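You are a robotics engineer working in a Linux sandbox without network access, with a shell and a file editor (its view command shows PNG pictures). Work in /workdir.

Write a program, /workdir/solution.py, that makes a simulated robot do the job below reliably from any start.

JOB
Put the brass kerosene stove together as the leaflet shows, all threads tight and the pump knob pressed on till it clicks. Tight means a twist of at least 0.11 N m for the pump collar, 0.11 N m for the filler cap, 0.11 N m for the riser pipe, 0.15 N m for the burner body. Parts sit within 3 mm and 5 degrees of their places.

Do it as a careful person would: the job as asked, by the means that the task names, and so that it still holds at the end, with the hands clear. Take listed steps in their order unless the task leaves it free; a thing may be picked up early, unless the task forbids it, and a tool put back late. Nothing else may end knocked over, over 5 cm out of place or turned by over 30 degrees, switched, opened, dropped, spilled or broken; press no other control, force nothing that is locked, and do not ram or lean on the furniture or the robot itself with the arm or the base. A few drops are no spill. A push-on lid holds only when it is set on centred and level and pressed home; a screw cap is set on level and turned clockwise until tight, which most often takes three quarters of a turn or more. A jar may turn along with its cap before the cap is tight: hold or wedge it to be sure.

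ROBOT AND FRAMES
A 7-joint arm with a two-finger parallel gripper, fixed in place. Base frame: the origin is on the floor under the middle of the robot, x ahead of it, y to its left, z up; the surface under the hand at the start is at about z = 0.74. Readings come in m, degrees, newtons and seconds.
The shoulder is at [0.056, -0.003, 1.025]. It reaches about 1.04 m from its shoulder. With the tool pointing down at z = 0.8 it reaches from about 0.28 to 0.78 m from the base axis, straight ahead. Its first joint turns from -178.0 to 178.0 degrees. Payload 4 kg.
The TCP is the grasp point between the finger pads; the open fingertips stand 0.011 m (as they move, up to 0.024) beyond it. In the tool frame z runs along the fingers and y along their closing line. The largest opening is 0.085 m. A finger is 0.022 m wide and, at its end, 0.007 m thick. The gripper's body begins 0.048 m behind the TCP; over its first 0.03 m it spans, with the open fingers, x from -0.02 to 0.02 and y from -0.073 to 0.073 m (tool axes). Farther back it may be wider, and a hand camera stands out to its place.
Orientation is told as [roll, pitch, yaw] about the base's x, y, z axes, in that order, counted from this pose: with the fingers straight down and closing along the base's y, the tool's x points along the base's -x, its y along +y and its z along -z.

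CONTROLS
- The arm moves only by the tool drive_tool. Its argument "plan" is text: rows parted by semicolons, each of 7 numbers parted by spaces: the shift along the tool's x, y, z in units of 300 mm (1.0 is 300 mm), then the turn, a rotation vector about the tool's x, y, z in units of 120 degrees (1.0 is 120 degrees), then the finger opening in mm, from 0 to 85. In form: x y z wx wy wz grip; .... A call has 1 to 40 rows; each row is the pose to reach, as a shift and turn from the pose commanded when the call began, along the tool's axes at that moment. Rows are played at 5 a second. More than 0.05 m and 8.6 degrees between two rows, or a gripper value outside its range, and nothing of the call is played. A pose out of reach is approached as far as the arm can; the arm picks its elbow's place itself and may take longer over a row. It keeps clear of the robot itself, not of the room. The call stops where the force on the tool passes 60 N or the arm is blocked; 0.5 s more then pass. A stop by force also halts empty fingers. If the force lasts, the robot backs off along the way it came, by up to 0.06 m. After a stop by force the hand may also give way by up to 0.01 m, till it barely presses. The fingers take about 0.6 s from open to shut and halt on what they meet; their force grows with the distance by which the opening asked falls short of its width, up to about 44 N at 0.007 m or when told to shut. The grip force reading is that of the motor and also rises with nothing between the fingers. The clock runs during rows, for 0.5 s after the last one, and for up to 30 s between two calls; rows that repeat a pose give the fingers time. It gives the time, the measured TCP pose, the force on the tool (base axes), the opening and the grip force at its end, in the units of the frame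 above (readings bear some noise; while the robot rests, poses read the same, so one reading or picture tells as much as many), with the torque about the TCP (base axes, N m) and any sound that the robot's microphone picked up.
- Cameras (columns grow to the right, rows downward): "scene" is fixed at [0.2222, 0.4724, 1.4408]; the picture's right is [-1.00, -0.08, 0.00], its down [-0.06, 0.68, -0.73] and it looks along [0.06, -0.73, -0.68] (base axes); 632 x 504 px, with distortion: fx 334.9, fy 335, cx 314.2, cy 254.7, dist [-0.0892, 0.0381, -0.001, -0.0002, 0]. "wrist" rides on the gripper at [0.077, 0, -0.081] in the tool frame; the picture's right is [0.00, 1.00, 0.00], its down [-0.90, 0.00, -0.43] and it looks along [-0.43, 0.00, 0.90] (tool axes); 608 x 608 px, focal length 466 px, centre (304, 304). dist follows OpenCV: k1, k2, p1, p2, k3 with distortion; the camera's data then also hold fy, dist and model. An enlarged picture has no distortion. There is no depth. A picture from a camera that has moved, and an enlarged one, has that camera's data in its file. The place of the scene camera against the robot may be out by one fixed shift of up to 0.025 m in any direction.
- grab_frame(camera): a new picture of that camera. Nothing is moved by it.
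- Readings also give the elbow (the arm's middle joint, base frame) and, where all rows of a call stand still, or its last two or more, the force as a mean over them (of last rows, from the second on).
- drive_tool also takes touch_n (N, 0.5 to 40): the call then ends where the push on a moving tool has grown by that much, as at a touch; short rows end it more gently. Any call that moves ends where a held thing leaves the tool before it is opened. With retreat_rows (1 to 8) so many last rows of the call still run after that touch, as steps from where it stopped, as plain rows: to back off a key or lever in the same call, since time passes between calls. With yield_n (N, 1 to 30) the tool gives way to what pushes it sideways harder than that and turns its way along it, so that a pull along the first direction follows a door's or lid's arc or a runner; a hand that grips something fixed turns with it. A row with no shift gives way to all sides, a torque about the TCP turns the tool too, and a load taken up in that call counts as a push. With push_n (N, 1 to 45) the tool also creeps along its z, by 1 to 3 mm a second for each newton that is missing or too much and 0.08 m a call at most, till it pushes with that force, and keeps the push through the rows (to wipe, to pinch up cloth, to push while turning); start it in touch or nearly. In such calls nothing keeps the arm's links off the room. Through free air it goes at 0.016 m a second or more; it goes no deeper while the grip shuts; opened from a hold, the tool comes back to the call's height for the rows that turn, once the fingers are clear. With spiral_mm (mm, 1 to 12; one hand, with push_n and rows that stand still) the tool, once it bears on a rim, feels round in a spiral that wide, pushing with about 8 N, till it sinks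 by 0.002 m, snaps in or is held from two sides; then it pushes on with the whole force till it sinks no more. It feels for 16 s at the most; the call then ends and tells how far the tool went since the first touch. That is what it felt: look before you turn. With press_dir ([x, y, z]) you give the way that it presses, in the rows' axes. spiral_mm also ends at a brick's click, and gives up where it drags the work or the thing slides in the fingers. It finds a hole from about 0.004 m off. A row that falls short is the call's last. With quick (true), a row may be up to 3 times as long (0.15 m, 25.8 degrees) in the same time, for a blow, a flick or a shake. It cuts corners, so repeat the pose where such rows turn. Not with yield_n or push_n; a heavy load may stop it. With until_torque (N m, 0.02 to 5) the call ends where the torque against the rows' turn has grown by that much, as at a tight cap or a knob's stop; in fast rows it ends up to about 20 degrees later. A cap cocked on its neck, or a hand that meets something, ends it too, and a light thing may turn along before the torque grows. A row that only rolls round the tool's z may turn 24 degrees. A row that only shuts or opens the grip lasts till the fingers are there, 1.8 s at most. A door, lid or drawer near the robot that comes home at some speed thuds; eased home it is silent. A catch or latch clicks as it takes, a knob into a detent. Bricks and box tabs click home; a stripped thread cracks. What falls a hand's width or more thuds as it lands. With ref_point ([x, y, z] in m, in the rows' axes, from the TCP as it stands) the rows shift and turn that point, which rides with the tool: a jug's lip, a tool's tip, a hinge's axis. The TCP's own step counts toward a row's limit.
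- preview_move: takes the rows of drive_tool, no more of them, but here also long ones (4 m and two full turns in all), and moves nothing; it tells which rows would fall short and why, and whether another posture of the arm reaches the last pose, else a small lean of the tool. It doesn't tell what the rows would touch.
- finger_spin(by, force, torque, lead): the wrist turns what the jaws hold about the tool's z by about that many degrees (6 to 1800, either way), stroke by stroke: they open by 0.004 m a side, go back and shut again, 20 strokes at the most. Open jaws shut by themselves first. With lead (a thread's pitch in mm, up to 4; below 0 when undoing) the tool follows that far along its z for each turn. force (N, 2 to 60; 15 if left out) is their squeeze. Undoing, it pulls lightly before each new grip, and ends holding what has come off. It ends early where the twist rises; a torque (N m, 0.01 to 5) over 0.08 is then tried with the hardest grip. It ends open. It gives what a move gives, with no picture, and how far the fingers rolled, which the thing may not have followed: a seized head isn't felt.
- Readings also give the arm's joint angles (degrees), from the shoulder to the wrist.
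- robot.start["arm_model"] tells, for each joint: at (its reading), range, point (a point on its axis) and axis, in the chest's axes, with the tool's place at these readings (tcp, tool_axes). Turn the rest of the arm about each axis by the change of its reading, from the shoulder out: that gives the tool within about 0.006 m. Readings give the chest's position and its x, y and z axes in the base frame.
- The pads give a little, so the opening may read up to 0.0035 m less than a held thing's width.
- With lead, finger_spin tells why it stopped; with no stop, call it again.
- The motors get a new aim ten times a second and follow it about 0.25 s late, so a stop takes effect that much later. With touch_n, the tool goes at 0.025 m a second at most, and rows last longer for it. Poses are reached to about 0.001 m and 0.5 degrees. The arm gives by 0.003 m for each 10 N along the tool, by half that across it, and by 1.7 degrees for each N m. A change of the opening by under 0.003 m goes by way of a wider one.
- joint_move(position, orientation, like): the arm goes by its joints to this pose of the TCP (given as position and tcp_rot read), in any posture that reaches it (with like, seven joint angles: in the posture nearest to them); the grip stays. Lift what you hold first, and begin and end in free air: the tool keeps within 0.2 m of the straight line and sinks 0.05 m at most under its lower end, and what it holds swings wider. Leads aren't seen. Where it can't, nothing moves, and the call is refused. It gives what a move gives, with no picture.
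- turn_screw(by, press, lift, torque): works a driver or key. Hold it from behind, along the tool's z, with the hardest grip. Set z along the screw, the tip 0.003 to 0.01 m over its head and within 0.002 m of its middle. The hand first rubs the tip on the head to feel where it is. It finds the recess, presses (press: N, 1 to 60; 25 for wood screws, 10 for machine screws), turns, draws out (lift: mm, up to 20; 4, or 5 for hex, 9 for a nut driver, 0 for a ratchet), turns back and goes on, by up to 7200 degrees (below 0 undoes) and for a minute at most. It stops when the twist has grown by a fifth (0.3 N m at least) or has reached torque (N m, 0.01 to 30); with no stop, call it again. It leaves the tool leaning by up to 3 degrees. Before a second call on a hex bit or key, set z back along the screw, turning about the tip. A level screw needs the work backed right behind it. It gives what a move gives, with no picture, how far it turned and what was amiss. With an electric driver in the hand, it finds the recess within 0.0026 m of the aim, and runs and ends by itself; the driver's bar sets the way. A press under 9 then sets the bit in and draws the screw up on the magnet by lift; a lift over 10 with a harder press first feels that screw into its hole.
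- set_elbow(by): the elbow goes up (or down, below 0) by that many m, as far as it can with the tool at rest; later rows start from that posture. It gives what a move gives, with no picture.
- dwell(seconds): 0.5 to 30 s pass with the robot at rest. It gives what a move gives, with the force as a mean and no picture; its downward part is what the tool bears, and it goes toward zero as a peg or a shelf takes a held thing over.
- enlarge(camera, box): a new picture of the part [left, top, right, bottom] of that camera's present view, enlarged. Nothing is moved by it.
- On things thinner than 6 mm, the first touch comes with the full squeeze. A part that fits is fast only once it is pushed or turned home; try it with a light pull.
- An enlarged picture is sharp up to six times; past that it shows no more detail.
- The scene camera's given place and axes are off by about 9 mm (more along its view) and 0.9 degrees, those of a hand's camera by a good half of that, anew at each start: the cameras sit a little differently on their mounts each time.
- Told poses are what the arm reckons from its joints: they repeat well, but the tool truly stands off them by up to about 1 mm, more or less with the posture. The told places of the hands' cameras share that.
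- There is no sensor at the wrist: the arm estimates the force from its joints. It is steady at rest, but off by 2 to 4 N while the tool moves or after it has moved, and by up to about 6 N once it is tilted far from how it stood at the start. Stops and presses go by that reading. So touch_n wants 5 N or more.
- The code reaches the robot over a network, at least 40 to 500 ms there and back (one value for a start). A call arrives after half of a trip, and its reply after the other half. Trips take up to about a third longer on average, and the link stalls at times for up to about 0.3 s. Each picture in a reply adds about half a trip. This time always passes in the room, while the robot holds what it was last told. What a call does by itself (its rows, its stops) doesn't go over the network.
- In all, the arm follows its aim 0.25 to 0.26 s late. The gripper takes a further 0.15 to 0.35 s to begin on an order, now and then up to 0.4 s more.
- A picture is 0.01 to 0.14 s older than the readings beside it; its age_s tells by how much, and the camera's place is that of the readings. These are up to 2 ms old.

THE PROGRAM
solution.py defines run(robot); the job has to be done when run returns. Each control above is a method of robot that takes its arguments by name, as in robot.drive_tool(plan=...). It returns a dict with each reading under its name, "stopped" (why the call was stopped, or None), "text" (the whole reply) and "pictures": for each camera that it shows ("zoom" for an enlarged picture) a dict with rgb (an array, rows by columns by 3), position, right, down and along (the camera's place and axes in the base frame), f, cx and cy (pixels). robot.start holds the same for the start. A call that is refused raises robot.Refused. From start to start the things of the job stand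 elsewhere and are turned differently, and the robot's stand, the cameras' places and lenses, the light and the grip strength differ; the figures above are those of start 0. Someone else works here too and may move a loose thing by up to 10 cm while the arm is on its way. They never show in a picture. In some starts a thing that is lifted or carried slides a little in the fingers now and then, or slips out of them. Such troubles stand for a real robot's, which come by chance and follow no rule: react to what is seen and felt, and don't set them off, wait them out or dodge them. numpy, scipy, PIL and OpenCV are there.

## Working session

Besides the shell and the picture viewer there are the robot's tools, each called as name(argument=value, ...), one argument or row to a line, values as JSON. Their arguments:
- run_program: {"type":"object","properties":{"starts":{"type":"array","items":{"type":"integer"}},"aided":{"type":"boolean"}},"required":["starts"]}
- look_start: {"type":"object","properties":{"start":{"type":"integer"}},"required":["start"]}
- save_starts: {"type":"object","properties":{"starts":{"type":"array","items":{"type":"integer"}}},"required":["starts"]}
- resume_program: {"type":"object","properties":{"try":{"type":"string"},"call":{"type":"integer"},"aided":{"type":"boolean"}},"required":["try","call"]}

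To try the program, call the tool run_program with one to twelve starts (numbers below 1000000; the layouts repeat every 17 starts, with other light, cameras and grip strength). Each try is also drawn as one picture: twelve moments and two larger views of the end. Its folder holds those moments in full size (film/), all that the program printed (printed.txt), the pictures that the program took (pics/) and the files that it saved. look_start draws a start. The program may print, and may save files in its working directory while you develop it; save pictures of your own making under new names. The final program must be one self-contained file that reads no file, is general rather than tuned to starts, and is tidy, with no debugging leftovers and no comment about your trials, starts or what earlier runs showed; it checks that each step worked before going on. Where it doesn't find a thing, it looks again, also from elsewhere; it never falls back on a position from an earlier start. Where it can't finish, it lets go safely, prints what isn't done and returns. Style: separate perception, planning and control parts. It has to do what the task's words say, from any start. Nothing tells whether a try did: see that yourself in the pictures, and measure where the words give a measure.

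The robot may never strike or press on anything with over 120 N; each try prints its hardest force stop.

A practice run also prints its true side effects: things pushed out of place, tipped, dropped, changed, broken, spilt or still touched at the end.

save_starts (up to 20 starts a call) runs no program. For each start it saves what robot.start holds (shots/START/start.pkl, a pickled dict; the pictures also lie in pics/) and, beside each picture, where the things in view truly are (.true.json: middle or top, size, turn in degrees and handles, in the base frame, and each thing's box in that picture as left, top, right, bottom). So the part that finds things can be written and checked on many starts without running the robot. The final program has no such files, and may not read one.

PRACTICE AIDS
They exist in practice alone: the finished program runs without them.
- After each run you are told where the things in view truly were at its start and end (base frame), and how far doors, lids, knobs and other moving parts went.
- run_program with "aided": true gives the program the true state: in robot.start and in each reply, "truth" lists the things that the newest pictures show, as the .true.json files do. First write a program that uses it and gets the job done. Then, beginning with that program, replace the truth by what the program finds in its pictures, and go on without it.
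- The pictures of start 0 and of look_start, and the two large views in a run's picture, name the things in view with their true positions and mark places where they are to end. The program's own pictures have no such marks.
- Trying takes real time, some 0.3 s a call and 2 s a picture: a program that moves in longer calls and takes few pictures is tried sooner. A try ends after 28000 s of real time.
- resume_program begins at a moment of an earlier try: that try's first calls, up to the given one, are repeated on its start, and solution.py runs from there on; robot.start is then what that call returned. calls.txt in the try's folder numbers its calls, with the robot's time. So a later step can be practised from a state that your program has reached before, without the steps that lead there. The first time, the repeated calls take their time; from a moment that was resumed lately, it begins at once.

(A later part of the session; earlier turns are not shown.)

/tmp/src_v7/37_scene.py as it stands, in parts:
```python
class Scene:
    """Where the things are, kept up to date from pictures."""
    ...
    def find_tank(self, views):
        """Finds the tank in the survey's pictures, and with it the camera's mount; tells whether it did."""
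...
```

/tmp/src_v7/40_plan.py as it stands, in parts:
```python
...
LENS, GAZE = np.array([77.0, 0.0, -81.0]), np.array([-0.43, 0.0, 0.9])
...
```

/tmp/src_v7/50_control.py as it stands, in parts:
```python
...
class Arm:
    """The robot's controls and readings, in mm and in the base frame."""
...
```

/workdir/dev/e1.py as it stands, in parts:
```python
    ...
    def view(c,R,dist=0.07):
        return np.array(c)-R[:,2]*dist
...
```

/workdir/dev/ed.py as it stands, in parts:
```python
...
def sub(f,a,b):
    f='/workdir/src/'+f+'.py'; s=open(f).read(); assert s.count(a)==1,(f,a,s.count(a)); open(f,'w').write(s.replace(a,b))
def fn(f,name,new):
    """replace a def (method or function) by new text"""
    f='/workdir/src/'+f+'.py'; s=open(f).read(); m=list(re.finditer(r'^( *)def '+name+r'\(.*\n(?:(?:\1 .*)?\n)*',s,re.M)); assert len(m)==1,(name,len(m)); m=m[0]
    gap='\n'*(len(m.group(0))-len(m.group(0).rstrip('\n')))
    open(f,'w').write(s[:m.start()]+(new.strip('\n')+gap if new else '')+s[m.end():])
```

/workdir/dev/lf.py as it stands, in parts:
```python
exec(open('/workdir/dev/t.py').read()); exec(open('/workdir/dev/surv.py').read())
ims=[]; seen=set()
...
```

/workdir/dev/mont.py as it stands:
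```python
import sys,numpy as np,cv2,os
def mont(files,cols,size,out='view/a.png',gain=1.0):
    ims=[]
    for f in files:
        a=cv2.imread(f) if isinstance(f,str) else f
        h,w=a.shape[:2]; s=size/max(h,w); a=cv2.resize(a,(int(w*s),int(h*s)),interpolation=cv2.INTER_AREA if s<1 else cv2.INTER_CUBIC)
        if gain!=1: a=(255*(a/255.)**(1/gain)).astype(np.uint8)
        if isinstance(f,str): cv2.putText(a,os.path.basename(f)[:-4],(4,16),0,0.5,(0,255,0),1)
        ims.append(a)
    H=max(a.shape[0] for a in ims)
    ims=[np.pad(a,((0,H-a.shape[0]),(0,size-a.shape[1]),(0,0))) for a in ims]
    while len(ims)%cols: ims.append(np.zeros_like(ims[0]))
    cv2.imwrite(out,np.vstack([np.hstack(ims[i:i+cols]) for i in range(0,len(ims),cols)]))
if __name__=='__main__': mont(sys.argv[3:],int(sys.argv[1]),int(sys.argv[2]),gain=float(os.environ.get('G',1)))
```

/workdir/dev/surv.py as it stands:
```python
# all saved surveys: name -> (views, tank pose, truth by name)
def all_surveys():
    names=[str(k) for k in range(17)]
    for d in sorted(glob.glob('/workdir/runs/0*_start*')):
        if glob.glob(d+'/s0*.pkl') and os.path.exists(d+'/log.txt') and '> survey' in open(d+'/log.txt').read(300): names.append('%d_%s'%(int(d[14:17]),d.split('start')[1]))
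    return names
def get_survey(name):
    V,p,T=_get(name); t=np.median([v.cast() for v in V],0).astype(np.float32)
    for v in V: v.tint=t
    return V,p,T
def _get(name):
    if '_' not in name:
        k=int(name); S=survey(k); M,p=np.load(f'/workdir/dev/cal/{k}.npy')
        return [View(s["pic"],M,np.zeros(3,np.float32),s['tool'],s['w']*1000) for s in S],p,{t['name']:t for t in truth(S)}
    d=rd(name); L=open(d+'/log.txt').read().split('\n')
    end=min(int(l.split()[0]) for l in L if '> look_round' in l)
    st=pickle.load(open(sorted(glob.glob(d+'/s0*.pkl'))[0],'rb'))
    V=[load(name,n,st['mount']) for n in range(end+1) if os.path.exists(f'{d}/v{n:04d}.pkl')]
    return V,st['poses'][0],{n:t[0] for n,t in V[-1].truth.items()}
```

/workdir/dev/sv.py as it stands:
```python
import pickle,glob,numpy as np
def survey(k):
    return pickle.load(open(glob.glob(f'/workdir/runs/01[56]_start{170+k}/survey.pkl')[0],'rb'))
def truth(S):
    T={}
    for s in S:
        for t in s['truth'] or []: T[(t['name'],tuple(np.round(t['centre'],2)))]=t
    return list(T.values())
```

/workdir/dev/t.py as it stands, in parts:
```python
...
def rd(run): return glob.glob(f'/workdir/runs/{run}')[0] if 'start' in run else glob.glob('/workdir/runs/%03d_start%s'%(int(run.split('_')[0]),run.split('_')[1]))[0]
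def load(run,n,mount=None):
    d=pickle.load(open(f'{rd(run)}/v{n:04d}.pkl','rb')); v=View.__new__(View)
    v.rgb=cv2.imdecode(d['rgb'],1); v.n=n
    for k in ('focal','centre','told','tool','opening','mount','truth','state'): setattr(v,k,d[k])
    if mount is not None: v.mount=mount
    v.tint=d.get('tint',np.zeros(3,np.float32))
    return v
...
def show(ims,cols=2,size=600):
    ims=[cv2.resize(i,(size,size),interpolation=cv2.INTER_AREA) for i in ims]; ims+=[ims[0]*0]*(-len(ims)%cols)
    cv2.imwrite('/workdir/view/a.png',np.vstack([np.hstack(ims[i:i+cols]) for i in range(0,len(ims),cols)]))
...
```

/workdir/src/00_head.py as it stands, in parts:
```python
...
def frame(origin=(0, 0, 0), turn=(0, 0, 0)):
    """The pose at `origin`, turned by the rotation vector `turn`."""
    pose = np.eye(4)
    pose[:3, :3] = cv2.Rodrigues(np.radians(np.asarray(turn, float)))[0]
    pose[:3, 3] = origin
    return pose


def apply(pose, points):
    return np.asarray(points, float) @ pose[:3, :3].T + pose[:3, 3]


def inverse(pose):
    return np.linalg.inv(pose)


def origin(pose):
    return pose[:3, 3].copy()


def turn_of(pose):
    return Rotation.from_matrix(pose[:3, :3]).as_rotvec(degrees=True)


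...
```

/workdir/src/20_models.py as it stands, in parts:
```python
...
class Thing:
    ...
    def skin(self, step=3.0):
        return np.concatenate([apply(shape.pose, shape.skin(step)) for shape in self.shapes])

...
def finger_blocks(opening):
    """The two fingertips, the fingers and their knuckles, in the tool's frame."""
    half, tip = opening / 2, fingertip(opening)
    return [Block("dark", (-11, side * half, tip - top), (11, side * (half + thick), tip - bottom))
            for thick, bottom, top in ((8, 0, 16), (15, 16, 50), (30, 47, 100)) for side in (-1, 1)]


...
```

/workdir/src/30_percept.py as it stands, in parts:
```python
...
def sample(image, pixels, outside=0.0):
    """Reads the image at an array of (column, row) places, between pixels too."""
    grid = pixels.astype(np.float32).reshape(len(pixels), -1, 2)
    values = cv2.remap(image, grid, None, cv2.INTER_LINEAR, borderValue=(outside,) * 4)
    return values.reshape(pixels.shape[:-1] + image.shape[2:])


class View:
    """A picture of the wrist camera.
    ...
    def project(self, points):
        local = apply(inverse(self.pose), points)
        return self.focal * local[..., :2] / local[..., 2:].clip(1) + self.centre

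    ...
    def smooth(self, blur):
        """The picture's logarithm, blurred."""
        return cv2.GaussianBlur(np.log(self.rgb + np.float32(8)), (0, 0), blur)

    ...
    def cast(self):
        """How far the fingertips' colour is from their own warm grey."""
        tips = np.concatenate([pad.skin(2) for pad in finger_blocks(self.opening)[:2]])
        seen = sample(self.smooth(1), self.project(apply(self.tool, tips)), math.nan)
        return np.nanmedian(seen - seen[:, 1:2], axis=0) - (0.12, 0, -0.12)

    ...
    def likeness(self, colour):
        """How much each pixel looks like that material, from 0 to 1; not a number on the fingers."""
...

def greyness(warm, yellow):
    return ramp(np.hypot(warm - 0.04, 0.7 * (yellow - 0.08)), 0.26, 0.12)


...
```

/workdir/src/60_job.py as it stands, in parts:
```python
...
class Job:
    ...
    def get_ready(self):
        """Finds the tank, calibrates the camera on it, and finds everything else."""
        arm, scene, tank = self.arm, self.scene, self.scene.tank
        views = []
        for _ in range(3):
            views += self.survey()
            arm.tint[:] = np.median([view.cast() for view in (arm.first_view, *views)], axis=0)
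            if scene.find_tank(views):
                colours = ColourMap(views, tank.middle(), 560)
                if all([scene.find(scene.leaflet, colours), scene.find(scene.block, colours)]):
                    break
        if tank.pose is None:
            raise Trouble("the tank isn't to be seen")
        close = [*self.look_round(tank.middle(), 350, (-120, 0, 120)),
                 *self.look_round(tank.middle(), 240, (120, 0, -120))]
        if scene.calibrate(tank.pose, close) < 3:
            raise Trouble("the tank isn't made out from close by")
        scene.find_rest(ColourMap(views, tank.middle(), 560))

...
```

```bash
cd /workdir && export OMP_NUM_THREADS=1 && cat > dev/c1.py <<'E'
exec(open('/workdir/dev/t.py').read())
ims=[]
for k in sorted(map(int,os.listdir('shots'))):
    s=pickle.load(open(f'shots/{k}/start.pkl','rb'))
    class R: start=s
    a=Arm(R); v=a.first_view; L=inverse(a.pose)@v.told
    print(k,k%17,origin(L),L[:3,2],v.focal,v.rgb.shape[:2],v.cast())
    if k>300:
        im=v.rgb[:,:,::-1].copy()
        for pad in finger_blocks(85)[:4]: cv2.polylines(im,[cv2.convexHull(v.project(apply(v.tool,pad.corners)).astype(np.int32))],True,(0,255,0),1)
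        cv2.putText(im,str(k),(250,600),0,1.5,(0,255,255),3); ims.append(im)
show(ims,5,360)
E
python3 dev/c1.py; grep -h " mount " runs/0*/log.txt | cut -d' ' -f3- | tr '\n' ';'
```

```text
0 0 [ 77.9   0.3 -81.8] [-0.43 -0.    0.9 ] 465.8 (608, 608) [0.05 0.   0.04]
1 1 [ 76.76   0.74 -81.63] [-0.43 -0.    0.9 ] 465.8 (608, 608) [ 0.11  0.   -0.05]
2 2 [ 76.06  -1.   -81.93] [-0.43 -0.    0.9 ] 465.8 (608, 608) [ 0.11  0.   -0.04]
3 3 [ 77.5   1.  -81.9] [-0.43  0.    0.9 ] 465.8 (608, 608) [ 0.08  0.   -0.07]
4 4 [ 77.1  -0.9 -81.7] [-0.43 -0.    0.9 ] 465.8 (608, 608) [ 0.27  0.   -0.02]
5 5 [ 77.1   1.2 -81.6] [-0.43  0.    0.9 ] 465.8 (608, 608) [ 0.09  0.   -0.07]
6 6 [ 75.6  -0.2 -81.5] [-0.43 -0.    0.9 ] 465.8 (608, 608) [ 0.06  0.   -0.04]
7 7 [ 77.9   -0.72 -81.7 ] [-0.43  0.    0.9 ] 465.8 (608, 608) [ 0.02  0.   -0.07]
8 8 [ 76.5   1.3 -81.7] [-0.43 -0.    0.9 ] 465.8 (608, 608) [-0.    0.   -0.05]
9 9 [ 77.36  -0.74 -81.34] [-0.43  0.    0.9 ] 465.8 (608, 608) [-0.09  0.    0.  ]
10 10 [ 75.9   0.1 -81.7] [-0.43 -0.    0.9 ] 465.8 (608, 608) [ 0.11  0.   -0.02]
11 11 [ 75.   -0.9 -79. ] [-0.43  0.    0.9 ] 465.8 (608, 608) [ 0.06  0.   -0.05]
12 12 [ 76.3  -0.4 -81.4] [-0.43  0.    0.9 ] 465.8 (608, 608) [-0.04  0.    0.03]
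13 13 [ 76.6  -1.1 -81.6] [-0.43 -0.    0.9 ] 465.8 (608, 608) [-0.07  0.    0.08]
14 14 [ 76.5   1.1 -81.5] [-0.43 -0.    0.9 ] 465.8 (608, 608) [ 0.13  0.   -0.1 ]
15 15 [ 76.1   0.3 -81.4] [-0.43 -0.    0.9 ] 465.8 (608, 608) [ 0.13  0.   -0.04]
16 16 [ 77.2  -0.7 -81.5] [-0.43  0.    0.9 ] 465.8 (608, 608) [ 0.09  0.   -0.07]
301 12 [ 77.06   1.16 -81.54] [-0.43  0.    0.9 ] 465.8 (608, 608) [ 0.22  0.   -0.07]
302 13 [ 76.9    1.03 -81.7 ] [-0.43 -0.    0.9 ] 465.8 (608, 608) [ 0.07  0.   -0.1 ]
307 1 [ 77.56   0.24 -81.74] [-0.43 -0.    0.9 ] 465.8 (608, 608) [ 0.28  0.   -0.11]
308 2 [ 75.9   0.7 -81.5] [-0.43 -0.    0.9 ] 465.8 (608, 608) [0.05 0.   0.  ]
309 3 [ 76.     0.93 -82.  ] [-0.43  0.    0.9 ] 465.8 (608, 608) [ 0.01  0.   -0.02]
310 4 [ 75.86   0.17 -81.63] [-0.43 -0.    0.9 ] 465.8 (608, 608) [ 0.07  0.   -0.06]
311 5 [ 77.7   0.6 -81.8] [-0.43  0.    0.9 ] 465.8 (608, 608) [ 0.02  0.   -0.03]
312 6 [ 76.19   0.02 -81.43] [-0.43 -0.    0.9 ] 465.8 (608, 608) [ 0.09  0.   -0.03]
313 7 [ 76.3    0.74 -81.8 ] [-0.43 -0.    0.9 ] 465.8 (608, 608) [ 0.05  0.   -0.03]
314 8 [ 76.1  -0.4 -81.5] [-0.43 -0.    0.9 ] 465.8 (608, 608) [-0.05  0.    0.03]
315 9 [ 76.2   0.5 -81.6] [-0.43  0.    0.9 ] 465.8 (608, 608) [-0.13  0.    0.04]
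316 10 [ 76.3    0.77 -81.6 ] [-0.43  0.    0.9 ] 465.8 (608, 608) [0.1 0.  0. ]
317 11 [ 76.3   1.5 -81.6] [-0.43  0.    0.9 ] 465.8 (608, 608) [ 0.03  0.   -0.05]
318 12 [ 75.8    0.59 -81.6 ] [-0.43  0.    0.9 ] 465.8 (608, 608) [ 0.03  0.   -0.05]
319 13 [ 76.56  -0.7  -81.73] [-0.43 -0.    0.9 ] 465.8 (608, 608) [ 0.2   0.   -0.06]
320 14 [ 76.7   -0.74 -81.7 ] [-0.43  0.    0.9 ] 465.8 (608, 608) [-0.03  0.    0.01]
321 15 [ 76.9  -0.7 -81.4] [-0.43 -0.    0.9 ] 465.8 (608, 608) [0.   0.   0.03]
322 16 [ 77.5   -0.64 -81.6 ] [-0.43 -0.    0.9 ] 465.8 (608, 608) [ 0.09  0.   -0.04]
323 0 [ 76.5   0.6 -81.6] [-0.43  0.    0.9 ] 465.8 (608, 608) [-0.05  0.    0.01]
324 1 [ 76.86   1.08 -81.33] [-0.43 -0.    0.9 ] 465.8 (608, 608) [-0.02  0.   -0.  ]
[-0.1 -1.4  0.2] [ 0.2 -0.2 -0. ];[-3.6  3.8 -1.8] [ 0.9  0.6 -0.5];[ 0.6 -1.3  0.2] [ 0.2 -0.3  0.2];[-2.8  3.8 -2. ] [ 0.9  0.4 -0.1];[ 1.1  1.5 -9.6] [ 0.6 -0.   0.6];[ 1.4 -2.5  0.2] [-0.2  0.4 -0.1];[ -7.8 -10.2   1.5] [ 0.2 -0.5  0.1];[-2.6 -0.3  6.6] [ 0.8  0.4 -0.8];[ 0.  -2.3 -1.5] [0.2 0.3 0.4];[ 1.4 -5.9  2.5] [ 0.1 -0.  -0.4];[-0.2 -1.5  0.3] [ 0.2 -0.2 -0. ];[-4.9 -0.9 -9.7] [-0.   0.7  0. ];[2.2 1.4 2.3] [-0.2 -0.7  0.3];[ -7.5 -10.6   1.5] [ 0.1 -0.6  0.2];[-2.7 -0.4  6.6] [ 0.8  0.4 -0.9];[3.6 5.4 0.3] [ 0.1 -0.5  0.8];[ 0.9  1.4 -9.7] [0.6 0.  0.4];[ 3.2 -2.4  9.1] [ 0.2 -0.2  0.3];[ -2.6   2.8 -15.1] [ 0.1  0.  -0.1];[ 1.3 -2.6  0.2] [-0.2  0.4 -0.2];[-3.6  3.9 -1.9] [ 0.9  0.6 -0.4];[-0.2 -2.3 -1.5] [0.2 0.3 0.3];[ -0.7   2.6 -12.8] [-0.5 -0.   0. ];[ 1.6 -2.1  4.9] [-0.2  0.   0.3];[  0.2   1.6 -11.3] [-0.1 -0.   0.3];[ 2.2 -1.5  2.6] [ 0.   0.1 -0.4];[-3.  -0.3 -4.3] [ 0.3 -0.5  0.1];[1.1 4.1 3.3] [ 0.4  0.2 -0.4];[ 0.7  0.4 -7.2] [0.  0.1 0.2];[ 1.6  1.5 -3.4] [ 0.7  0.3 -0.4];[-2.   0.8  0.7] [ 0.7 -0.2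  0.5];[1.6 2.4 2.5] [0.  0.4 0.2];[-0.8  3.9  7. ] [0.3 0.3 0.5];[-0.7  3.9 -6. ] [0.7 0.7 0. ];[-2.1  0.9  0.7] [ 0.7 -0.2  0.5];[-0.6  3.9  6.9] [0.3 0.3 0.6];[-0.9  2.7  4.4] [ 0.5 -0.4 -0.3];[ 0.2 -3.4  1. ] [ 0.4  0.2 -0.3];[-1.5 -0.4  5.6] [-0.1  0.5  0.1];[  0.    2.1 -10.6] [ 0.3  0.4 -0.2];[-6.5  2.4 -3. ] [ 0.6 -0.3  0.2];[1.3 4.4 1.7] [0.4 0.1 0.3];[  0.8   7.1 -13.4] [ 0.2 -0.2  0.6];[  0.7   1.2 -13.9] [-0.   0.1  0.3];[-3.  -0.5 -2.2] [ 0.5 -0.1  0.1];[-1.8 -4.2  7.6] [-0.1 -0.2  0.2];[ 0.4 -4.3  0.6] [-0.4  0.6  0. ];[-1.5 -1.6  0.3] [-0.4 -0.2  0.2];[-0.5 -1.9 10.3] [-0.6  0.3 -0.3];[3.9 2.5 7. ] [-0.   0.4  0.5];[-0.4  0.8  5.8] [-0.  -0.4  0.1];[-0.9 -0.6 -3.4] [ 0.1  0.3 -0.8];[ 0.4 -4.5 -4.6] [ 0.3 -0.   0.9];[1.8 0.7 2.8] [0.4 0.2 0.2];[-5.2  1.1 -3.7] [ 0.2 -0.2 -0.2];[2.1 6.2 4.2] [ 0.2 -0.1 -0.4];[1.3 0.2 1.7] [-0.4 -0.   0.3];[0.  5.9 2.3] [ 0.6 -0.3 -0. ];[ 3.6 -0.1 -0.3] [-0.   0.5  0.1];[ 0.7 -1.3 -6.6] [-0.4 -0.   0.1];[ 0.6 -1.9  4.7] [ 0.  -0.8  0.1];
```

View /workdir/view/a.png

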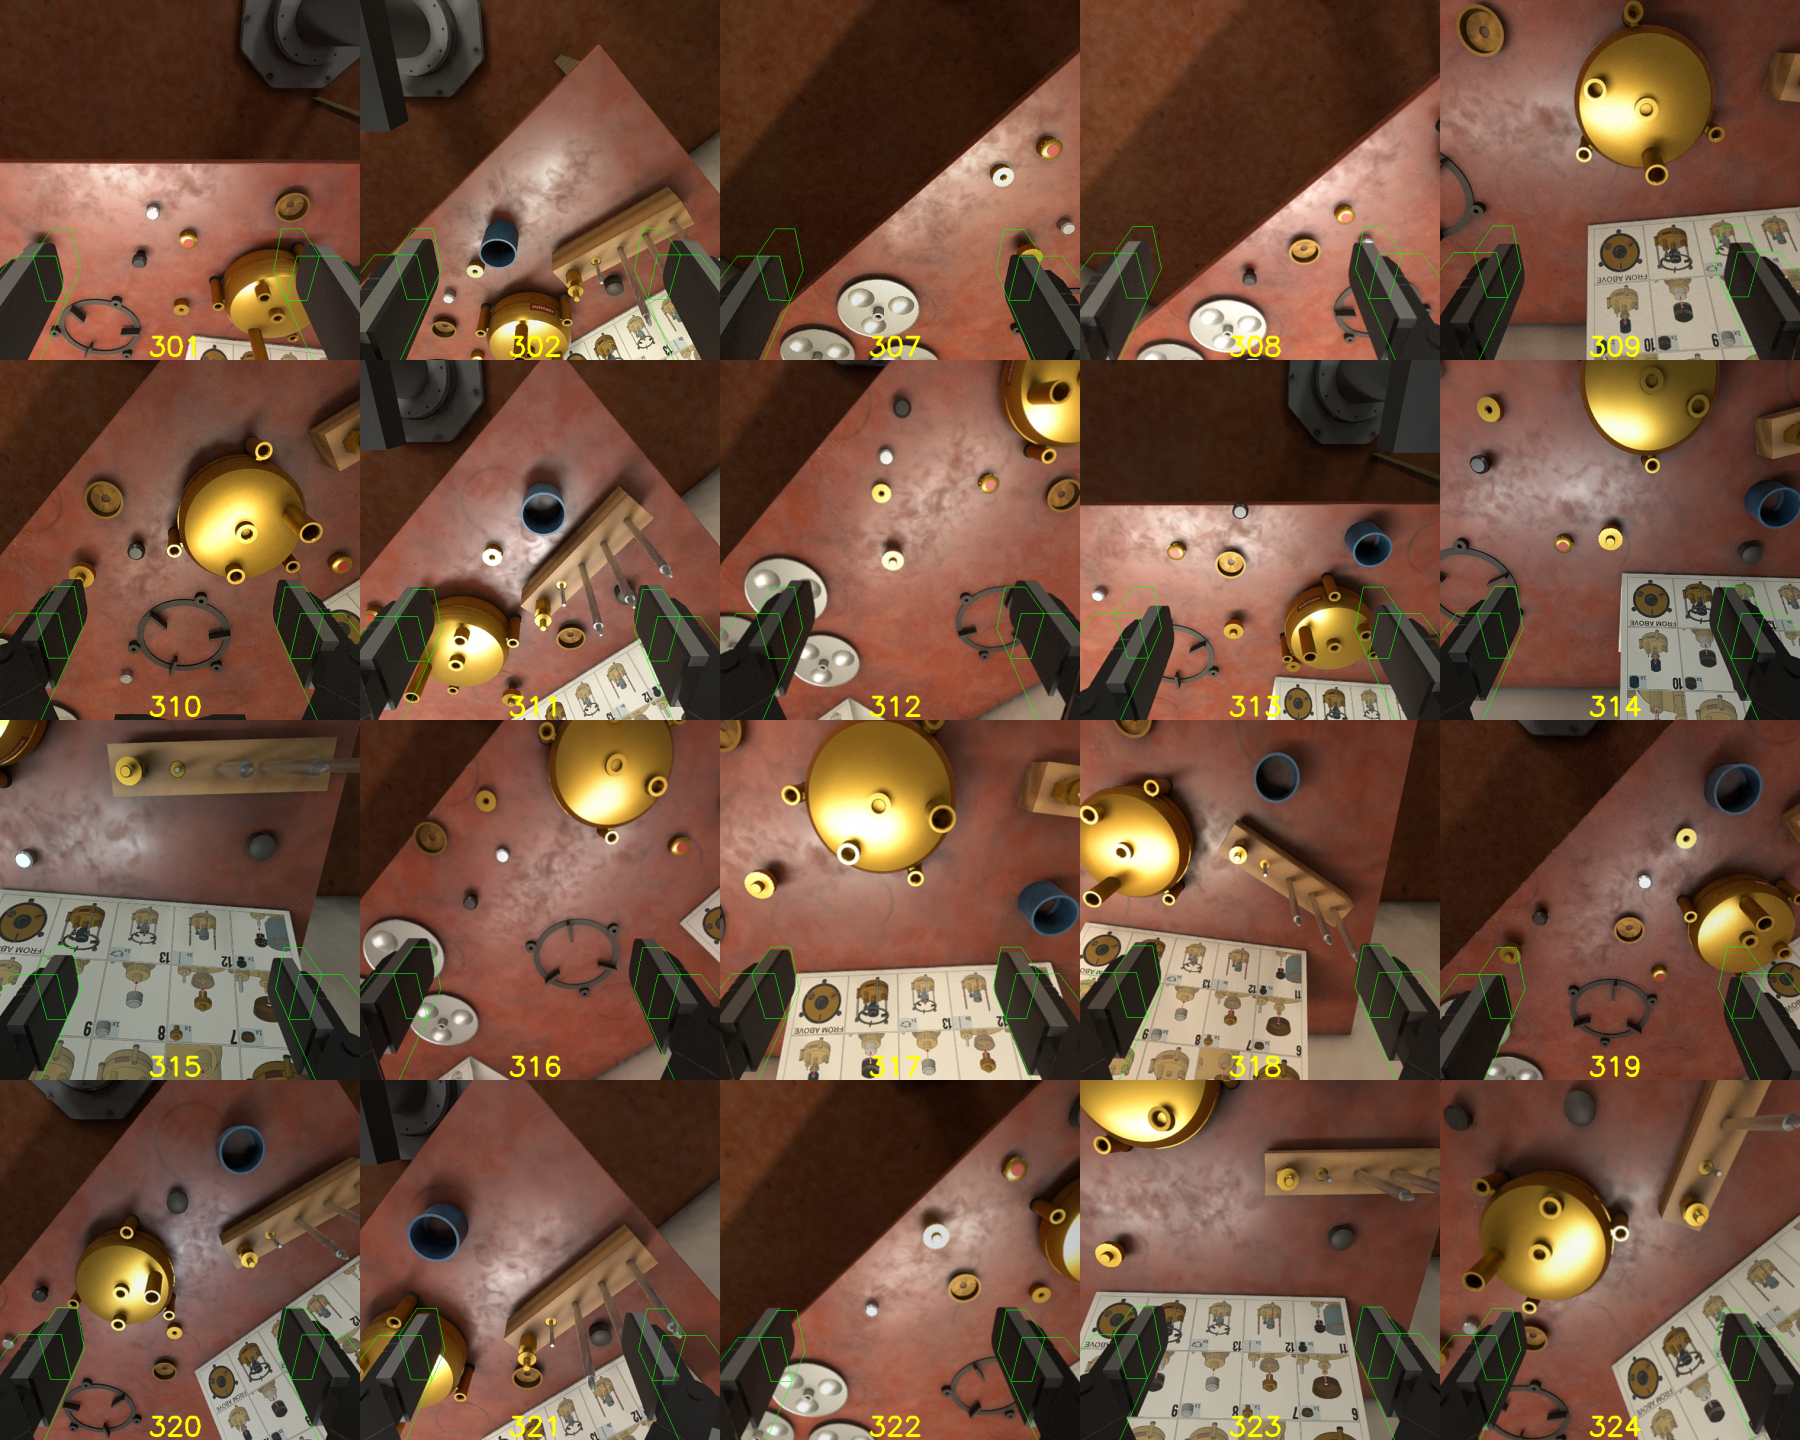

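```bash
cd /workdir && export OMP_NUM_THREADS=1 && cat >> dev/t.py <<'E'
def pics(run,lo=0,hi=9999,opening=85):
    """views of a run of the final program"""
    L=frame(LENS); L[:3,:3]=np.array([[0,1,0],[-.9023,0,-.4311],[-.4311,0,.9023]]).T; M=np.eye(4); t=np.zeros(3,np.float32); V=[]
    for f in sorted(glob.glob(rd(run)+'/pics/*.png')):
        n=int(os.path.basename(f).split('_')[0])
        if lo<=n<=hi and 'scene' not in f:
            d=json.load(open(f.replace('.png','.json'))); d['rgb']=cv2.imread(f)[:,:,::-1].copy(); v=View(d,M,t,None,opening); v.tool=v.told@inverse(L); v.n=n; V.append(v)
    return V
E
cat > dev/c2.py <<'E'
exec(open('/workdir/dev/t.py').read())
V=pics('39_301',1,28); print('tint as run',np.median([v.cast() for v in V],0))
for t in (np.median([v.cast() for v in V],0),0):
    V[0].tint[:]=t; View.likeness.cache_clear(); sc=Scene(); print(sc.find_tank(V),origin(V[0].mount),turn_of(V[0].mount),np.median([v.cast() for v in V],0))
E
python3 dev/c2.py
```

```text
tint as run [ 0.33  0.   -0.09]
False [0. 0. 0.] [0. 0. 0.] [ 0.33  0.   -0.09]
True [ 0.57  0.58 18.98] [-0.32 -0.25 -0.2 ] [-0.01  0.    0.01]
```

```bash
cd /workdir && export OMP_NUM_THREADS=1 && cat > dev/c3.py <<'E'
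exec(open('/workdir/dev/t.py').read()); exec(open('/workdir/dev/surv.py').read())
def steady(V,share):
    H=[]
    for v in V:
        s=v.smooth(1)[304::4,::4].reshape(-1,3); H.append(s)
    H=np.array(H); hue=H-H[...,1:2]
    sd=hue.std(0).sum(1); m=sd<np.quantile(sd,share)
    return np.median(hue[:,m],axis=(0,1))-(.12,0,-.12)
def blocks(V,sl,share):
    tips=np.concatenate([p.skin(3) for p in finger_blocks(85)[sl]])
    H=np.array([sample(v.smooth(1),v.project(apply(v.tool,tips)),math.nan) for v in V]); hue=H-H[...,1:2]
    sd=hue.std(0).sum(1); m=sd<=np.nanquantile(sd,share)
    return np.median(hue[:,m],axis=(0,1))-(.12,0,-.12)
R=[]
L=[n for n in all_surveys() if '_' in n][::2]
for name in ['39_301']+L:
    if name=='39_301': V=pics(name,1,28); V[0].mount[:]=frame((.6,.6,19),(-.3,-.25,-.2))
    else: V,p,_=get_survey(name)
    ref=np.median([v.cast() for v in V],0); M=V[0].mount.copy(); row=[ref,steady(V,.1)-ref]
    for off in ((0,0,0),(5,-8,-25),(-10,8,25)):
        for v in V: v.mount=M@frame(off)
        row+=[blocks(V,slice(0,4),.3)-ref]
    R.append(row)
R=np.array(R)[...,[0,2]]; np.set_printoptions(precision=3)
print(R.mean(0)); print(R.std(0)); print(abs(R).max(0))
E
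timeout 500 python3 dev/c3.py
```

```text
[[ 0.014  0.   ]
 [-0.059  0.021]
 [-0.057  0.02 ]
 [-0.012  0.   ]
 [-0.044  0.013]]
[[0.038 0.055]
 [0.014 0.009]
 [0.015 0.011]
 [0.017 0.008]
 [0.018 0.01 ]]
[[0.123 0.168]
 [0.082 0.046]
 [0.085 0.041]
 [0.042 0.02 ]
 [0.07  0.034]]
```

```bash
cd /workdir && export OMP_NUM_THREADS=1 && python3 - <<'E'
import sys; sys.path.append('dev')
from ed import *
fn('30_percept','cast','')
sub('30_percept','''def greyness(''','''def colour_cast(views):
    """How far the fingers' colour is from their own warm grey. Theirs are the pixels that differ least among views."""
    seen = np.array([view.smooth(1)[len(view.rgb) // 2::4, ::4].reshape(-1, 3) for view in views])
    hues = seen - seen[..., 1:2]
    change = hues.std(0).sum(1)
    return np.median(hues[:, change <= np.quantile(change, 0.08)], axis=(0, 1)) - (0.06, 0, -0.1)


def greyness(''')
sub('60_job','np.median([view.cast() for view in (arm.first_view, *views)], axis=0)','colour_cast([arm.first_view, *views])')
E
sed -i 's/np.median(\[v.cast() for v in V\],0)/colour_cast(V)/' dev/surv.py; sed -n 48,75p src/30_percept.py
cat > dev/c4.py <<'E'
exec(open('/workdir/dev/t.py').read()); exec(open('/workdir/dev/surv.py').read())
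rng=np.random.default_rng(int(sys.argv[1]))
for name in [n for n in all_surveys() if '_' in n][4:][int(sys.argv[1])%2::2]:
    V,p,_=get_survey(name); M=V[0].mount.copy()
    M2=frame(rng.choice([-1,1],3)*(10,10,26),rng.choice([-1,1],3)*1.0); I=np.eye(4)
    for v in V: v.told=v.told@M@inverse(M2); v.mount=I
    sc=Scene(); ok=sc.find_tank(V)
    if not ok: print(name,'FAIL',origin(M2),flush=True); continue
    e=inverse(M2)@I; d=inverse(p)@sc.tank.pose
    print(name,origin(M2)[2],origin(e).round(),turn_of(e).round(1),origin(d)[:2].round(),round(turn_of(d)[2],1),flush=True)
E
timeout 550 python3 dev/c4.py 0 > /tmp/o0 & timeout 550 python3 dev/c4.py 1 > /tmp/o1; wait; paste /tmp/o0 /tmp/o1
```

```text
    @functools.lru_cache(6)
    def smooth(self, blur):
        """The picture's logarithm, blurred."""
        return cv2.GaussianBlur(np.log(self.rgb + np.float32(8)), (0, 0), blur)

    @functools.lru_cache(10)
    def edge_field(self, blur):
        """Per pixel: cosine and sine of twice the edge normal's angle, scaled by how clear the edge is."""
        gx, gy = (cv2.Sobel(self.smooth(blur), -1, dx, 1 - dx) for dx in (1, 0))
        xx, yy, xy = (sum(cv2.split(product)) for product in (gx * gx, gy * gy, gx * gy))
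        floor = 6 * np.median(xx + yy) + (0.25 / blur) ** 2
        return np.dstack([xx - yy, 2 * xy]) / (xx + yy + floor)[..., None]

    @functools.lru_cache(12)
    def likeness(self, colour):
        """How much each pixel looks like that material, from 0 to 1; not a number on the fingers."""
        red, green, blue = (layer - cast for layer, cast in zip(cv2.split(self.smooth(1)), self.tint))
        likeness = COLOURS[colour](red - green, green - blue, np.exp(green)).astype(np.float32)
        for pad in finger_blocks(self.opening):
            outline = cv2.convexHull(self.project(apply(self.tool, pad.corners)).astype(np.int32))
            cv2.fillConvexPoly(likeness, outline, math.nan)
        return likeness


def colour_cast(views):
    """How far the fingers' colour is from their own warm grey. Theirs are the pixels that differ least among views."""
    seen = np.array([view.smooth(1)[len(view.rgb) // 2::4, ::4].reshape(-1, 3) for view in views])
    hues = seen - seen[..., 1:2]
24_1 26.0 [-1.  1. -0.] [ 0.1  0.1 -0.1] [-0.  0.] -0.0	24_2 26.0 [-7. -5. -0.] [-0.6  0.5 -0.2] [-0.  3.] 0.3
24_4 -26.0 [ 4. -1. -0.] [-0.3 -0.4  0.1] [-1. -1.] -0.1	24_5 -26.0 [ 3. -0.  1.] [-0.1 -0.3  0. ] [-0.  1.] 0.0
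24_7 26.0 [ 2. -1.  0.] [-0.2 -0.   0. ] [-0.  1.] 0.1	24_8 -26.0 [-3.  3.  2.] [ 0.1 -0.3 -0.6] [ 3. -5.] 0.6
25_0 -26.0 [-9. -2.  2.] [-0.4 -0.3 -1.5] [ 7. -1.] 1.6	25_13 26.0 [2. 1. 1.] [ 0.  -0.1  0.1] [-2.  0.] -0.2
25_3 26.0 [ 1.  2. -0.] [ 0.1 -0.1 -0.2] [-0. -0.] 0.2	25_4 -26.0 [-2. -2.  1.] [-0.3  0.2 -0.1] [ 0. -0.] 0.1
25_5 -26.0 [-0. -2.  1.] [-0.4  0.   0.1] [-0.  0.] -0.1	25_9 26.0 [ 7.  4. -2.] [0.6 0.4 1.3] [-4. -7.] -1.3
27_18 -26.0 [-2.  2.  0.] [0.3 0.1 0.2] [-1. -0.] -0.3	27_20 26.0 [-6.  6.  0.] [0.4 0.2 0.1] [-4.  2.] -0.1
28_21 -26.0 [ 3. -1. -0.] [-0.2 -0.3 -0.1] [-1. -1.] 0.1	28_23 -26.0 [-5.  4. -0.] [ 0.4  0.5 -0.1] [ 0. -1.] 0.0
28_26 26.0 [11.  4. -2.] [0.5 0.4 1.7] [-7. -8.] -1.6	28_28 -26.0 [-8. -2.  1.] [-0.3  0.2 -1. ] [4. 5.] 1.0
29_40 -26.0 [ 2. -6.  2.] [-0.9 -0.2 -0. ] [1. 0.] 0.1	29_44 26.0 [-1.  2. -0.] [ 0.2  0.  -0.1] [0. 0.] 0.1
29_46 26.0 [ 2.  1. -1.] [ 0.1 -0.2 -0.2] [0. 1.] 0.3	29_48 -26.0 [-2.  2.  0.] [0.  0.1 0.1] [-1.  2.] -0.0
29_49 26.0 [-1. -1.  0.] [-0.1  0.1 -0.1] [-0.  0.] 0.1	29_50 -26.0 [ 1. -1.  0.] [-0.2 -0.2  0.2] [ 0. -0.] -0.2
31_46 26.0 [-4. -1.  0.] [-0.4  0.4 -0.2] [-2. -2.] 0.3	31_49 26.0 [ 1. -1.  0.] [-0.1 -0.1 -0.1] [ 0. -0.] 0.2
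31_53 26.0 [ 0. -1.  0.] [-0.1 -0.   0.2] [ 0. -0.] -0.2	31_64 -26.0 [3. 1. 1.] [ 0.  -0.1 -0. ] [-2.  0.] 0.0
32_68 26.0 [-10.   4.  -3.] [ 0.7  0.  -1.4] [ 6. -3.] 1.4	32_75 26.0 [-1.  0. -0.] [ 0.1  0.1 -0.1] [-1.  0.] 0.1
32_76 -26.0 [-5.  2. -0.] [ 0.3 -0.1 -0.7] [ 0. -5.] 0.7	32_80 26.0 [ 1. -2.  0.] [-0.2 -0.1 -0.1] [1. 1.] 0.1
34_201 -26.0 [-1. -1.  0.] [-0.1  0.1 -0.4] [1. 0.] 0.5	34_202 26.0 [-4. -1.  1.] [-0.4  0.3 -0.3] [-1. -2.] 0.3
34_203 26.0 [-2. -1. -0.] [-0.   0.3 -0.2] [ 0. -1.] 0.2	34_204 26.0 [-8.  8. -3.] [ 0.9 -0.3 -1.2] [ 7. -1.] 1.4
34_205 26.0 [3. 1. 0.] [-0.1 -0.2  0. ] [1. 1.] -0.0	34_206 -26.0 [-4.  5. -0.] [ 0.3  0.5 -0.2] [-2. -0.] 0.2
35_208 26.0 [3. 1. 0.] [-0.  -0.3 -0.2] [-1. -1.] 0.2	35_209 26.0 [ 1. -0.  0.] [-0.   0.1 -0.2] [0. 2.] 0.2
35_210 26.0 [ 1.  2. -0.] [ 0.1 -0.2 -0. ] [0. 0.] 0.0	35_211 26.0 [ 2. -0. -0.] [ 0.1 -0.3  0.3] [-2.  0.] -0.2
35_212 26.0 [-6.  5.  1.] [ 0.3 -0.1 -1. ] [ 3. -6.] 0.9	35_213 -26.0 [10. -3.  4.] [-0.8 -0.3  1. ] [-6. -3.] -1.0
35_214 26.0 [-1. -1.  0.] [-0.1  0.1 -0.1] [0. 0.] 0.0	36_215 26.0 [ 2. -2.  1.] [-0.3 -0.2 -0.1] [-1. -0.] 0.2
36_216 26.0 [ 3. -1. -0.] [-0.1 -0.3  0.3] [ 1. -1.] -0.3	36_217 26.0 [-1. -1. -0.] [ 0.  -0.1  0. ] [ 2. -1.] -0.0
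36_218 -26.0 [-2.  0.  1.] [-0.1  0.2  0.1] [-1.  1.] -0.2	36_224 26.0 [ 2. -1.  1.] [-0.1 -0.2 -0.1] [ 0. -0.] 0.1
36_230 26.0 [-10.  -3.   1.] [-0.4  0.2 -1.1] [4. 4.] 1.1	
```

save_starts(
  starts=[400,401,402,403,404,405,406,407,408,409,410,411,412,413,414,415,416,417,418,419],
)

```text
shots/400: start.pkl, pics/000_scene.true.json, pics/000_wrist.true.json
shots/401: start.pkl, pics/000_scene.true.json, pics/000_wrist.true.json
shots/402: start.pkl, pics/000_scene.true.json, pics/000_wrist.true.json
shots/403: start.pkl, pics/000_scene.true.json, pics/000_wrist.true.json
shots/404: start.pkl, pics/000_scene.true.json, pics/000_wrist.true.json
shots/405: start.pkl, pics/000_scene.true.json, pics/000_wrist.true.json
shots/406: start.pkl, pics/000_scene.true.json, pics/000_wrist.true.json
shots/407: start.pkl, pics/000_scene.true.json, pics/000_wrist.true.json
shots/408: start.pkl, pics/000_scene.true.json, pics/000_wrist.true.json
shots/409: start.pkl, pics/000_scene.true.json, pics/000_wrist.true.json
shots/410: start.pkl, pics/000_scene.true.json, pics/000_wrist.true.json
shots/411: start.pkl, pics/000_scene.true.json, pics/000_wrist.true.json
shots/412: start.pkl, pics/000_scene.true.json, pics/000_wrist.true.json
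shots/413: start.pkl, pics/000_scene.true.json, pics/000_wrist.true.json
shots/414: start.pkl, pics/000_scene.true.json, pics/000_wrist.true.json
shots/415: start.pkl, pics/000_scene.true.json, pics/000_wrist.true.json
shots/416: start.pkl, pics/000_scene.true.json, pics/000_wrist.true.json
shots/417: start.pkl, pics/000_scene.true.json, pics/000_wrist.true.json
shots/418: start.pkl, pics/000_scene.true.json, pics/000_wrist.true.json
shots/419: start.pkl, pics/000_scene.true.json, pics/000_wrist.true.json
```

save_starts(
  starts=[420,421,422,423,424,425,426,427,428,429,430,431,432,433,434,435,436,437,438,439],
)

```text
shots/420: start.pkl, pics/000_scene.true.json, pics/000_wrist.true.json
shots/421: start.pkl, pics/000_scene.true.json, pics/000_wrist.true.json
shots/422: start.pkl, pics/000_scene.true.json, pics/000_wrist.true.json
shots/423: start.pkl, pics/000_scene.true.json, pics/000_wrist.true.json
shots/424: start.pkl, pics/000_scene.true.json, pics/000_wrist.true.json
shots/425: start.pkl, pics/000_scene.true.json, pics/000_wrist.true.json
shots/426: start.pkl, pics/000_scene.true.json, pics/000_wrist.true.json
shots/427: start.pkl, pics/000_scene.true.json, pics/000_wrist.true.json
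shots/428: start.pkl, pics/000_scene.true.json, pics/000_wrist.true.json
shots/429: start.pkl, pics/000_scene.true.json, pics/000_wrist.true.json
shots/430: start.pkl, pics/000_scene.true.json, pics/000_wrist.true.json
shots/431: start.pkl, pics/000_scene.true.json, pics/000_wrist.true.json
shots/432: start.pkl, pics/000_scene.true.json, pics/000_wrist.true.json
shots/433: start.pkl, pics/000_scene.true.json, pics/000_wrist.true.json
shots/434: start.pkl, pics/000_scene.true.json, pics/000_wrist.true.json
shots/435: start.pkl, pics/000_scene.true.json, pics/000_wrist.true.json
shots/436: start.pkl, pics/000_scene.true.json, pics/000_wrist.true.json
shots/437: start.pkl, pics/000_scene.true.json, pics/000_wrist.true.json
shots/438: start.pkl, pics/000_scene.true.json, pics/000_wrist.true.json
shots/439: start.pkl, pics/000_scene.true.json, pics/000_wrist.true.json
```

save_starts(
  starts=[440,441,442,443,444,445,446,447,448,449,450,451,452,453,454,455,456,457,458,459],
)

```text
shots/440: start.pkl, pics/000_scene.true.json, pics/000_wrist.true.json
shots/441: start.pkl, pics/000_scene.true.json, pics/000_wrist.true.json
shots/442: start.pkl, pics/000_scene.true.json, pics/000_wrist.true.json
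shots/443: start.pkl, pics/000_scene.true.json, pics/000_wrist.true.json
shots/444: start.pkl, pics/000_scene.true.json, pics/000_wrist.true.json
shots/445: start.pkl, pics/000_scene.true.json, pics/000_wrist.true.json
shots/446: start.pkl, pics/000_scene.true.json, pics/000_wrist.true.json
shots/447: start.pkl, pics/000_scene.true.json, pics/000_wrist.true.json
shots/448: start.pkl, pics/000_scene.true.json, pics/000_wrist.true.json
shots/449: start.pkl, pics/000_scene.true.json, pics/000_wrist.true.json
shots/450: start.pkl, pics/000_scene.true.json, pics/000_wrist.true.json
shots/451: start.pkl, pics/000_scene.true.json, pics/000_wrist.true.json
shots/452: start.pkl, pics/000_scene.true.json, pics/000_wrist.true.json
shots/453: start.pkl, pics/000_scene.true.json, pics/000_wrist.true.json
shots/454: start.pkl, pics/000_scene.true.json, pics/000_wrist.true.json
shots/455: start.pkl, pics/000_scene.true.json, pics/000_wrist.true.json
shots/456: start.pkl, pics/000_scene.true.json, pics/000_wrist.true.json
shots/457: start.pkl, pics/000_scene.true.json, pics/000_wrist.true.json
shots/458: start.pkl, pics/000_scene.true.json, pics/000_wrist.true.json
shots/459: start.pkl, pics/000_scene.true.json, pics/000_wrist.true.json
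```

save_starts(
  starts=[460,461,462,463,464,465,466,467,468,469,470,471,472,473,474,475,476,477,478,479],
)

```text
shots/460: start.pkl, pics/000_scene.true.json, pics/000_wrist.true.json
shots/461: start.pkl, pics/000_scene.true.json, pics/000_wrist.true.json
shots/462: start.pkl, pics/000_scene.true.json, pics/000_wrist.true.json
shots/463: start.pkl, pics/000_scene.true.json, pics/000_wrist.true.json
shots/464: start.pkl, pics/000_scene.true.json, pics/000_wrist.true.json
shots/465: start.pkl, pics/000_scene.true.json, pics/000_wrist.true.json
shots/466: start.pkl, pics/000_scene.true.json, pics/000_wrist.true.json
shots/467: start.pkl, pics/000_scene.true.json, pics/000_wrist.true.json
shots/468: start.pkl, pics/000_scene.true.json, pics/000_wrist.true.json
shots/469: start.pkl, pics/000_scene.true.json, pics/000_wrist.true.json
shots/470: start.pkl, pics/000_scene.true.json, pics/000_wrist.true.json
shots/471: start.pkl, pics/000_scene.true.json, pics/000_wrist.true.json
shots/472: start.pkl, pics/000_scene.true.json, pics/000_wrist.true.json
shots/473: start.pkl, pics/000_scene.true.json, pics/000_wrist.true.json
shots/474: start.pkl, pics/000_scene.true.json, pics/000_wrist.true.json
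shots/475: start.pkl, pics/000_scene.true.json, pics/000_wrist.true.json
shots/476: start.pkl, pics/000_scene.true.json, pics/000_wrist.true.json
shots/477: start.pkl, pics/000_scene.true.json, pics/000_wrist.true.json
shots/478: start.pkl, pics/000_scene.true.json, pics/000_wrist.true.json
shots/479: start.pkl, pics/000_scene.true.json, pics/000_wrist.true.json
```

save_starts(
  starts=[480,481,482,483,484,485,486,487,488,489,490,491,492,493,494,495,496,497,498,499],
)

```text
shots/480: start.pkl, pics/000_scene.true.json, pics/000_wrist.true.json
shots/481: start.pkl, pics/000_scene.true.json, pics/000_wrist.true.json
shots/482: start.pkl, pics/000_scene.true.json, pics/000_wrist.true.json
shots/483: start.pkl, pics/000_scene.true.json, pics/000_wrist.true.json
shots/484: start.pkl, pics/000_scene.true.json, pics/000_wrist.true.json
shots/485: start.pkl, pics/000_scene.true.json, pics/000_wrist.true.json
shots/486: start.pkl, pics/000_scene.true.json, pics/000_wrist.true.json
shots/487: start.pkl, pics/000_scene.true.json, pics/000_wrist.true.json
shots/488: start.pkl, pics/000_scene.true.json, pics/000_wrist.true.json
shots/489: start.pkl, pics/000_scene.true.json, pics/000_wrist.true.json
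shots/490: start.pkl, pics/000_scene.true.json, pics/000_wrist.true.json
shots/491: start.pkl, pics/000_scene.true.json, pics/000_wrist.true.json
shots/492: start.pkl, pics/000_scene.true.json, pics/000_wrist.true.json
shots/493: start.pkl, pics/000_scene.true.json, pics/000_wrist.true.json
shots/494: start.pkl, pics/000_scene.true.json, pics/000_wrist.true.json
shots/495: start.pkl, pics/000_scene.true.json, pics/000_wrist.true.json
shots/496: start.pkl, pics/000_scene.true.json, pics/000_wrist.true.json
shots/497: start.pkl, pics/000_scene.true.json, pics/000_wrist.true.json
shots/498: start.pkl, pics/000_scene.true.json, pics/000_wrist.true.json
shots/499: start.pkl, pics/000_scene.true.json, pics/000_wrist.true.json
```

save_starts(
  starts=[500,501,502,503,504,505,506,507,508,509,510,511,512,513,514,515,516,517,518,519],
)

```text
shots/500: start.pkl, pics/000_scene.true.json, pics/000_wrist.true.json
shots/501: start.pkl, pics/000_scene.true.json, pics/000_wrist.true.json
shots/502: start.pkl, pics/000_scene.true.json, pics/000_wrist.true.json
shots/503: start.pkl, pics/000_scene.true.json, pics/000_wrist.true.json
shots/504: start.pkl, pics/000_scene.true.json, pics/000_wrist.true.json
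shots/505: start.pkl, pics/000_scene.true.json, pics/000_wrist.true.json
shots/506: start.pkl, pics/000_scene.true.json, pics/000_wrist.true.json
shots/507: start.pkl, pics/000_scene.true.json, pics/000_wrist.true.json
shots/508: start.pkl, pics/000_scene.true.json, pics/000_wrist.true.json
shots/509: start.pkl, pics/000_scene.true.json, pics/000_wrist.true.json
shots/510: start.pkl, pics/000_scene.true.json, pics/000_wrist.true.json
shots/511: start.pkl, pics/000_scene.true.json, pics/000_wrist.true.json
shots/512: start.pkl, pics/000_scene.true.json, pics/000_wrist.true.json
shots/513: start.pkl, pics/000_scene.true.json, pics/000_wrist.true.json
shots/514: start.pkl, pics/000_scene.true.json, pics/000_wrist.true.json
shots/515: start.pkl, pics/000_scene.true.json, pics/000_wrist.true.json
shots/516: start.pkl, pics/000_scene.true.json, pics/000_wrist.true.json
shots/517: start.pkl, pics/000_scene.true.json, pics/000_wrist.true.json
shots/518: start.pkl, pics/000_scene.true.json, pics/000_wrist.true.json
shots/519: start.pkl, pics/000_scene.true.json, pics/000_wrist.true.json
```

save_starts(
  starts=[520,521,522,523,524,525,526,527,528,529,530,531,532,533,534,535,536,537,538,539],
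)

```text
shots/520: start.pkl, pics/000_scene.true.json, pics/000_wrist.true.json
shots/521: start.pkl, pics/000_scene.true.json, pics/000_wrist.true.json
shots/522: start.pkl, pics/000_scene.true.json, pics/000_wrist.true.json
shots/523: start.pkl, pics/000_scene.true.json, pics/000_wrist.true.json
shots/524: start.pkl, pics/000_scene.true.json, pics/000_wrist.true.json
shots/525: start.pkl, pics/000_scene.true.json, pics/000_wrist.true.json
shots/526: start.pkl, pics/000_scene.true.json, pics/000_wrist.true.json
shots/527: start.pkl, pics/000_scene.true.json, pics/000_wrist.true.json
shots/528: start.pkl, pics/000_scene.true.json, pics/000_wrist.true.json
shots/529: start.pkl, pics/000_scene.true.json, pics/000_wrist.true.json
shots/530: start.pkl, pics/000_scene.true.json, pics/000_wrist.true.json
shots/531: start.pkl, pics/000_scene.true.json, pics/000_wrist.true.json
shots/532: start.pkl, pics/000_scene.true.json, pics/000_wrist.true.json
shots/533: start.pkl, pics/000_scene.true.json, pics/000_wrist.true.json
shots/534: start.pkl, pics/000_scene.true.json, pics/000_wrist.true.json
shots/535: start.pkl, pics/000_scene.true.json, pics/000_wrist.true.json
shots/536: start.pkl, pics/000_scene.true.json, pics/000_wrist.true.json
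shots/537: start.pkl, pics/000_scene.true.json, pics/000_wrist.true.json
shots/538: start.pkl, pics/000_scene.true.json, pics/000_wrist.true.json
shots/539: start.pkl, pics/000_scene.true.json, pics/000_wrist.true.json
```

save_starts(
  starts=[540,541,542,543,544,545,546,547,548,549,550,551,552,553,554,555,556,557,558,559],
)

```text
shots/540: start.pkl, pics/000_scene.true.json, pics/000_wrist.true.json
shots/541: start.pkl, pics/000_scene.true.json, pics/000_wrist.true.json
shots/542: start.pkl, pics/000_scene.true.json, pics/000_wrist.true.json
shots/543: start.pkl, pics/000_scene.true.json, pics/000_wrist.true.json
shots/544: start.pkl, pics/000_scene.true.json, pics/000_wrist.true.json
shots/545: start.pkl, pics/000_scene.true.json, pics/000_wrist.true.json
shots/546: start.pkl, pics/000_scene.true.json, pics/000_wrist.true.json
shots/547: start.pkl, pics/000_scene.true.json, pics/000_wrist.true.json
shots/548: start.pkl, pics/000_scene.true.json, pics/000_wrist.true.json
shots/549: start.pkl, pics/000_scene.true.json, pics/000_wrist.true.json
shots/550: start.pkl, pics/000_scene.true.json, pics/000_wrist.true.json
shots/551: start.pkl, pics/000_scene.true.json, pics/000_wrist.true.json
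shots/552: start.pkl, pics/000_scene.true.json, pics/000_wrist.true.json
shots/553: start.pkl, pics/000_scene.true.json, pics/000_wrist.true.json
shots/554: start.pkl, pics/000_scene.true.json, pics/000_wrist.true.json
shots/555: start.pkl, pics/000_scene.true.json, pics/000_wrist.true.json
shots/556: start.pkl, pics/000_scene.true.json, pics/000_wrist.true.json
shots/557: start.pkl, pics/000_scene.true.json, pics/000_wrist.true.json
shots/558: start.pkl, pics/000_scene.true.json, pics/000_wrist.true.json
shots/559: start.pkl, pics/000_scene.true.json, pics/000_wrist.true.json
```

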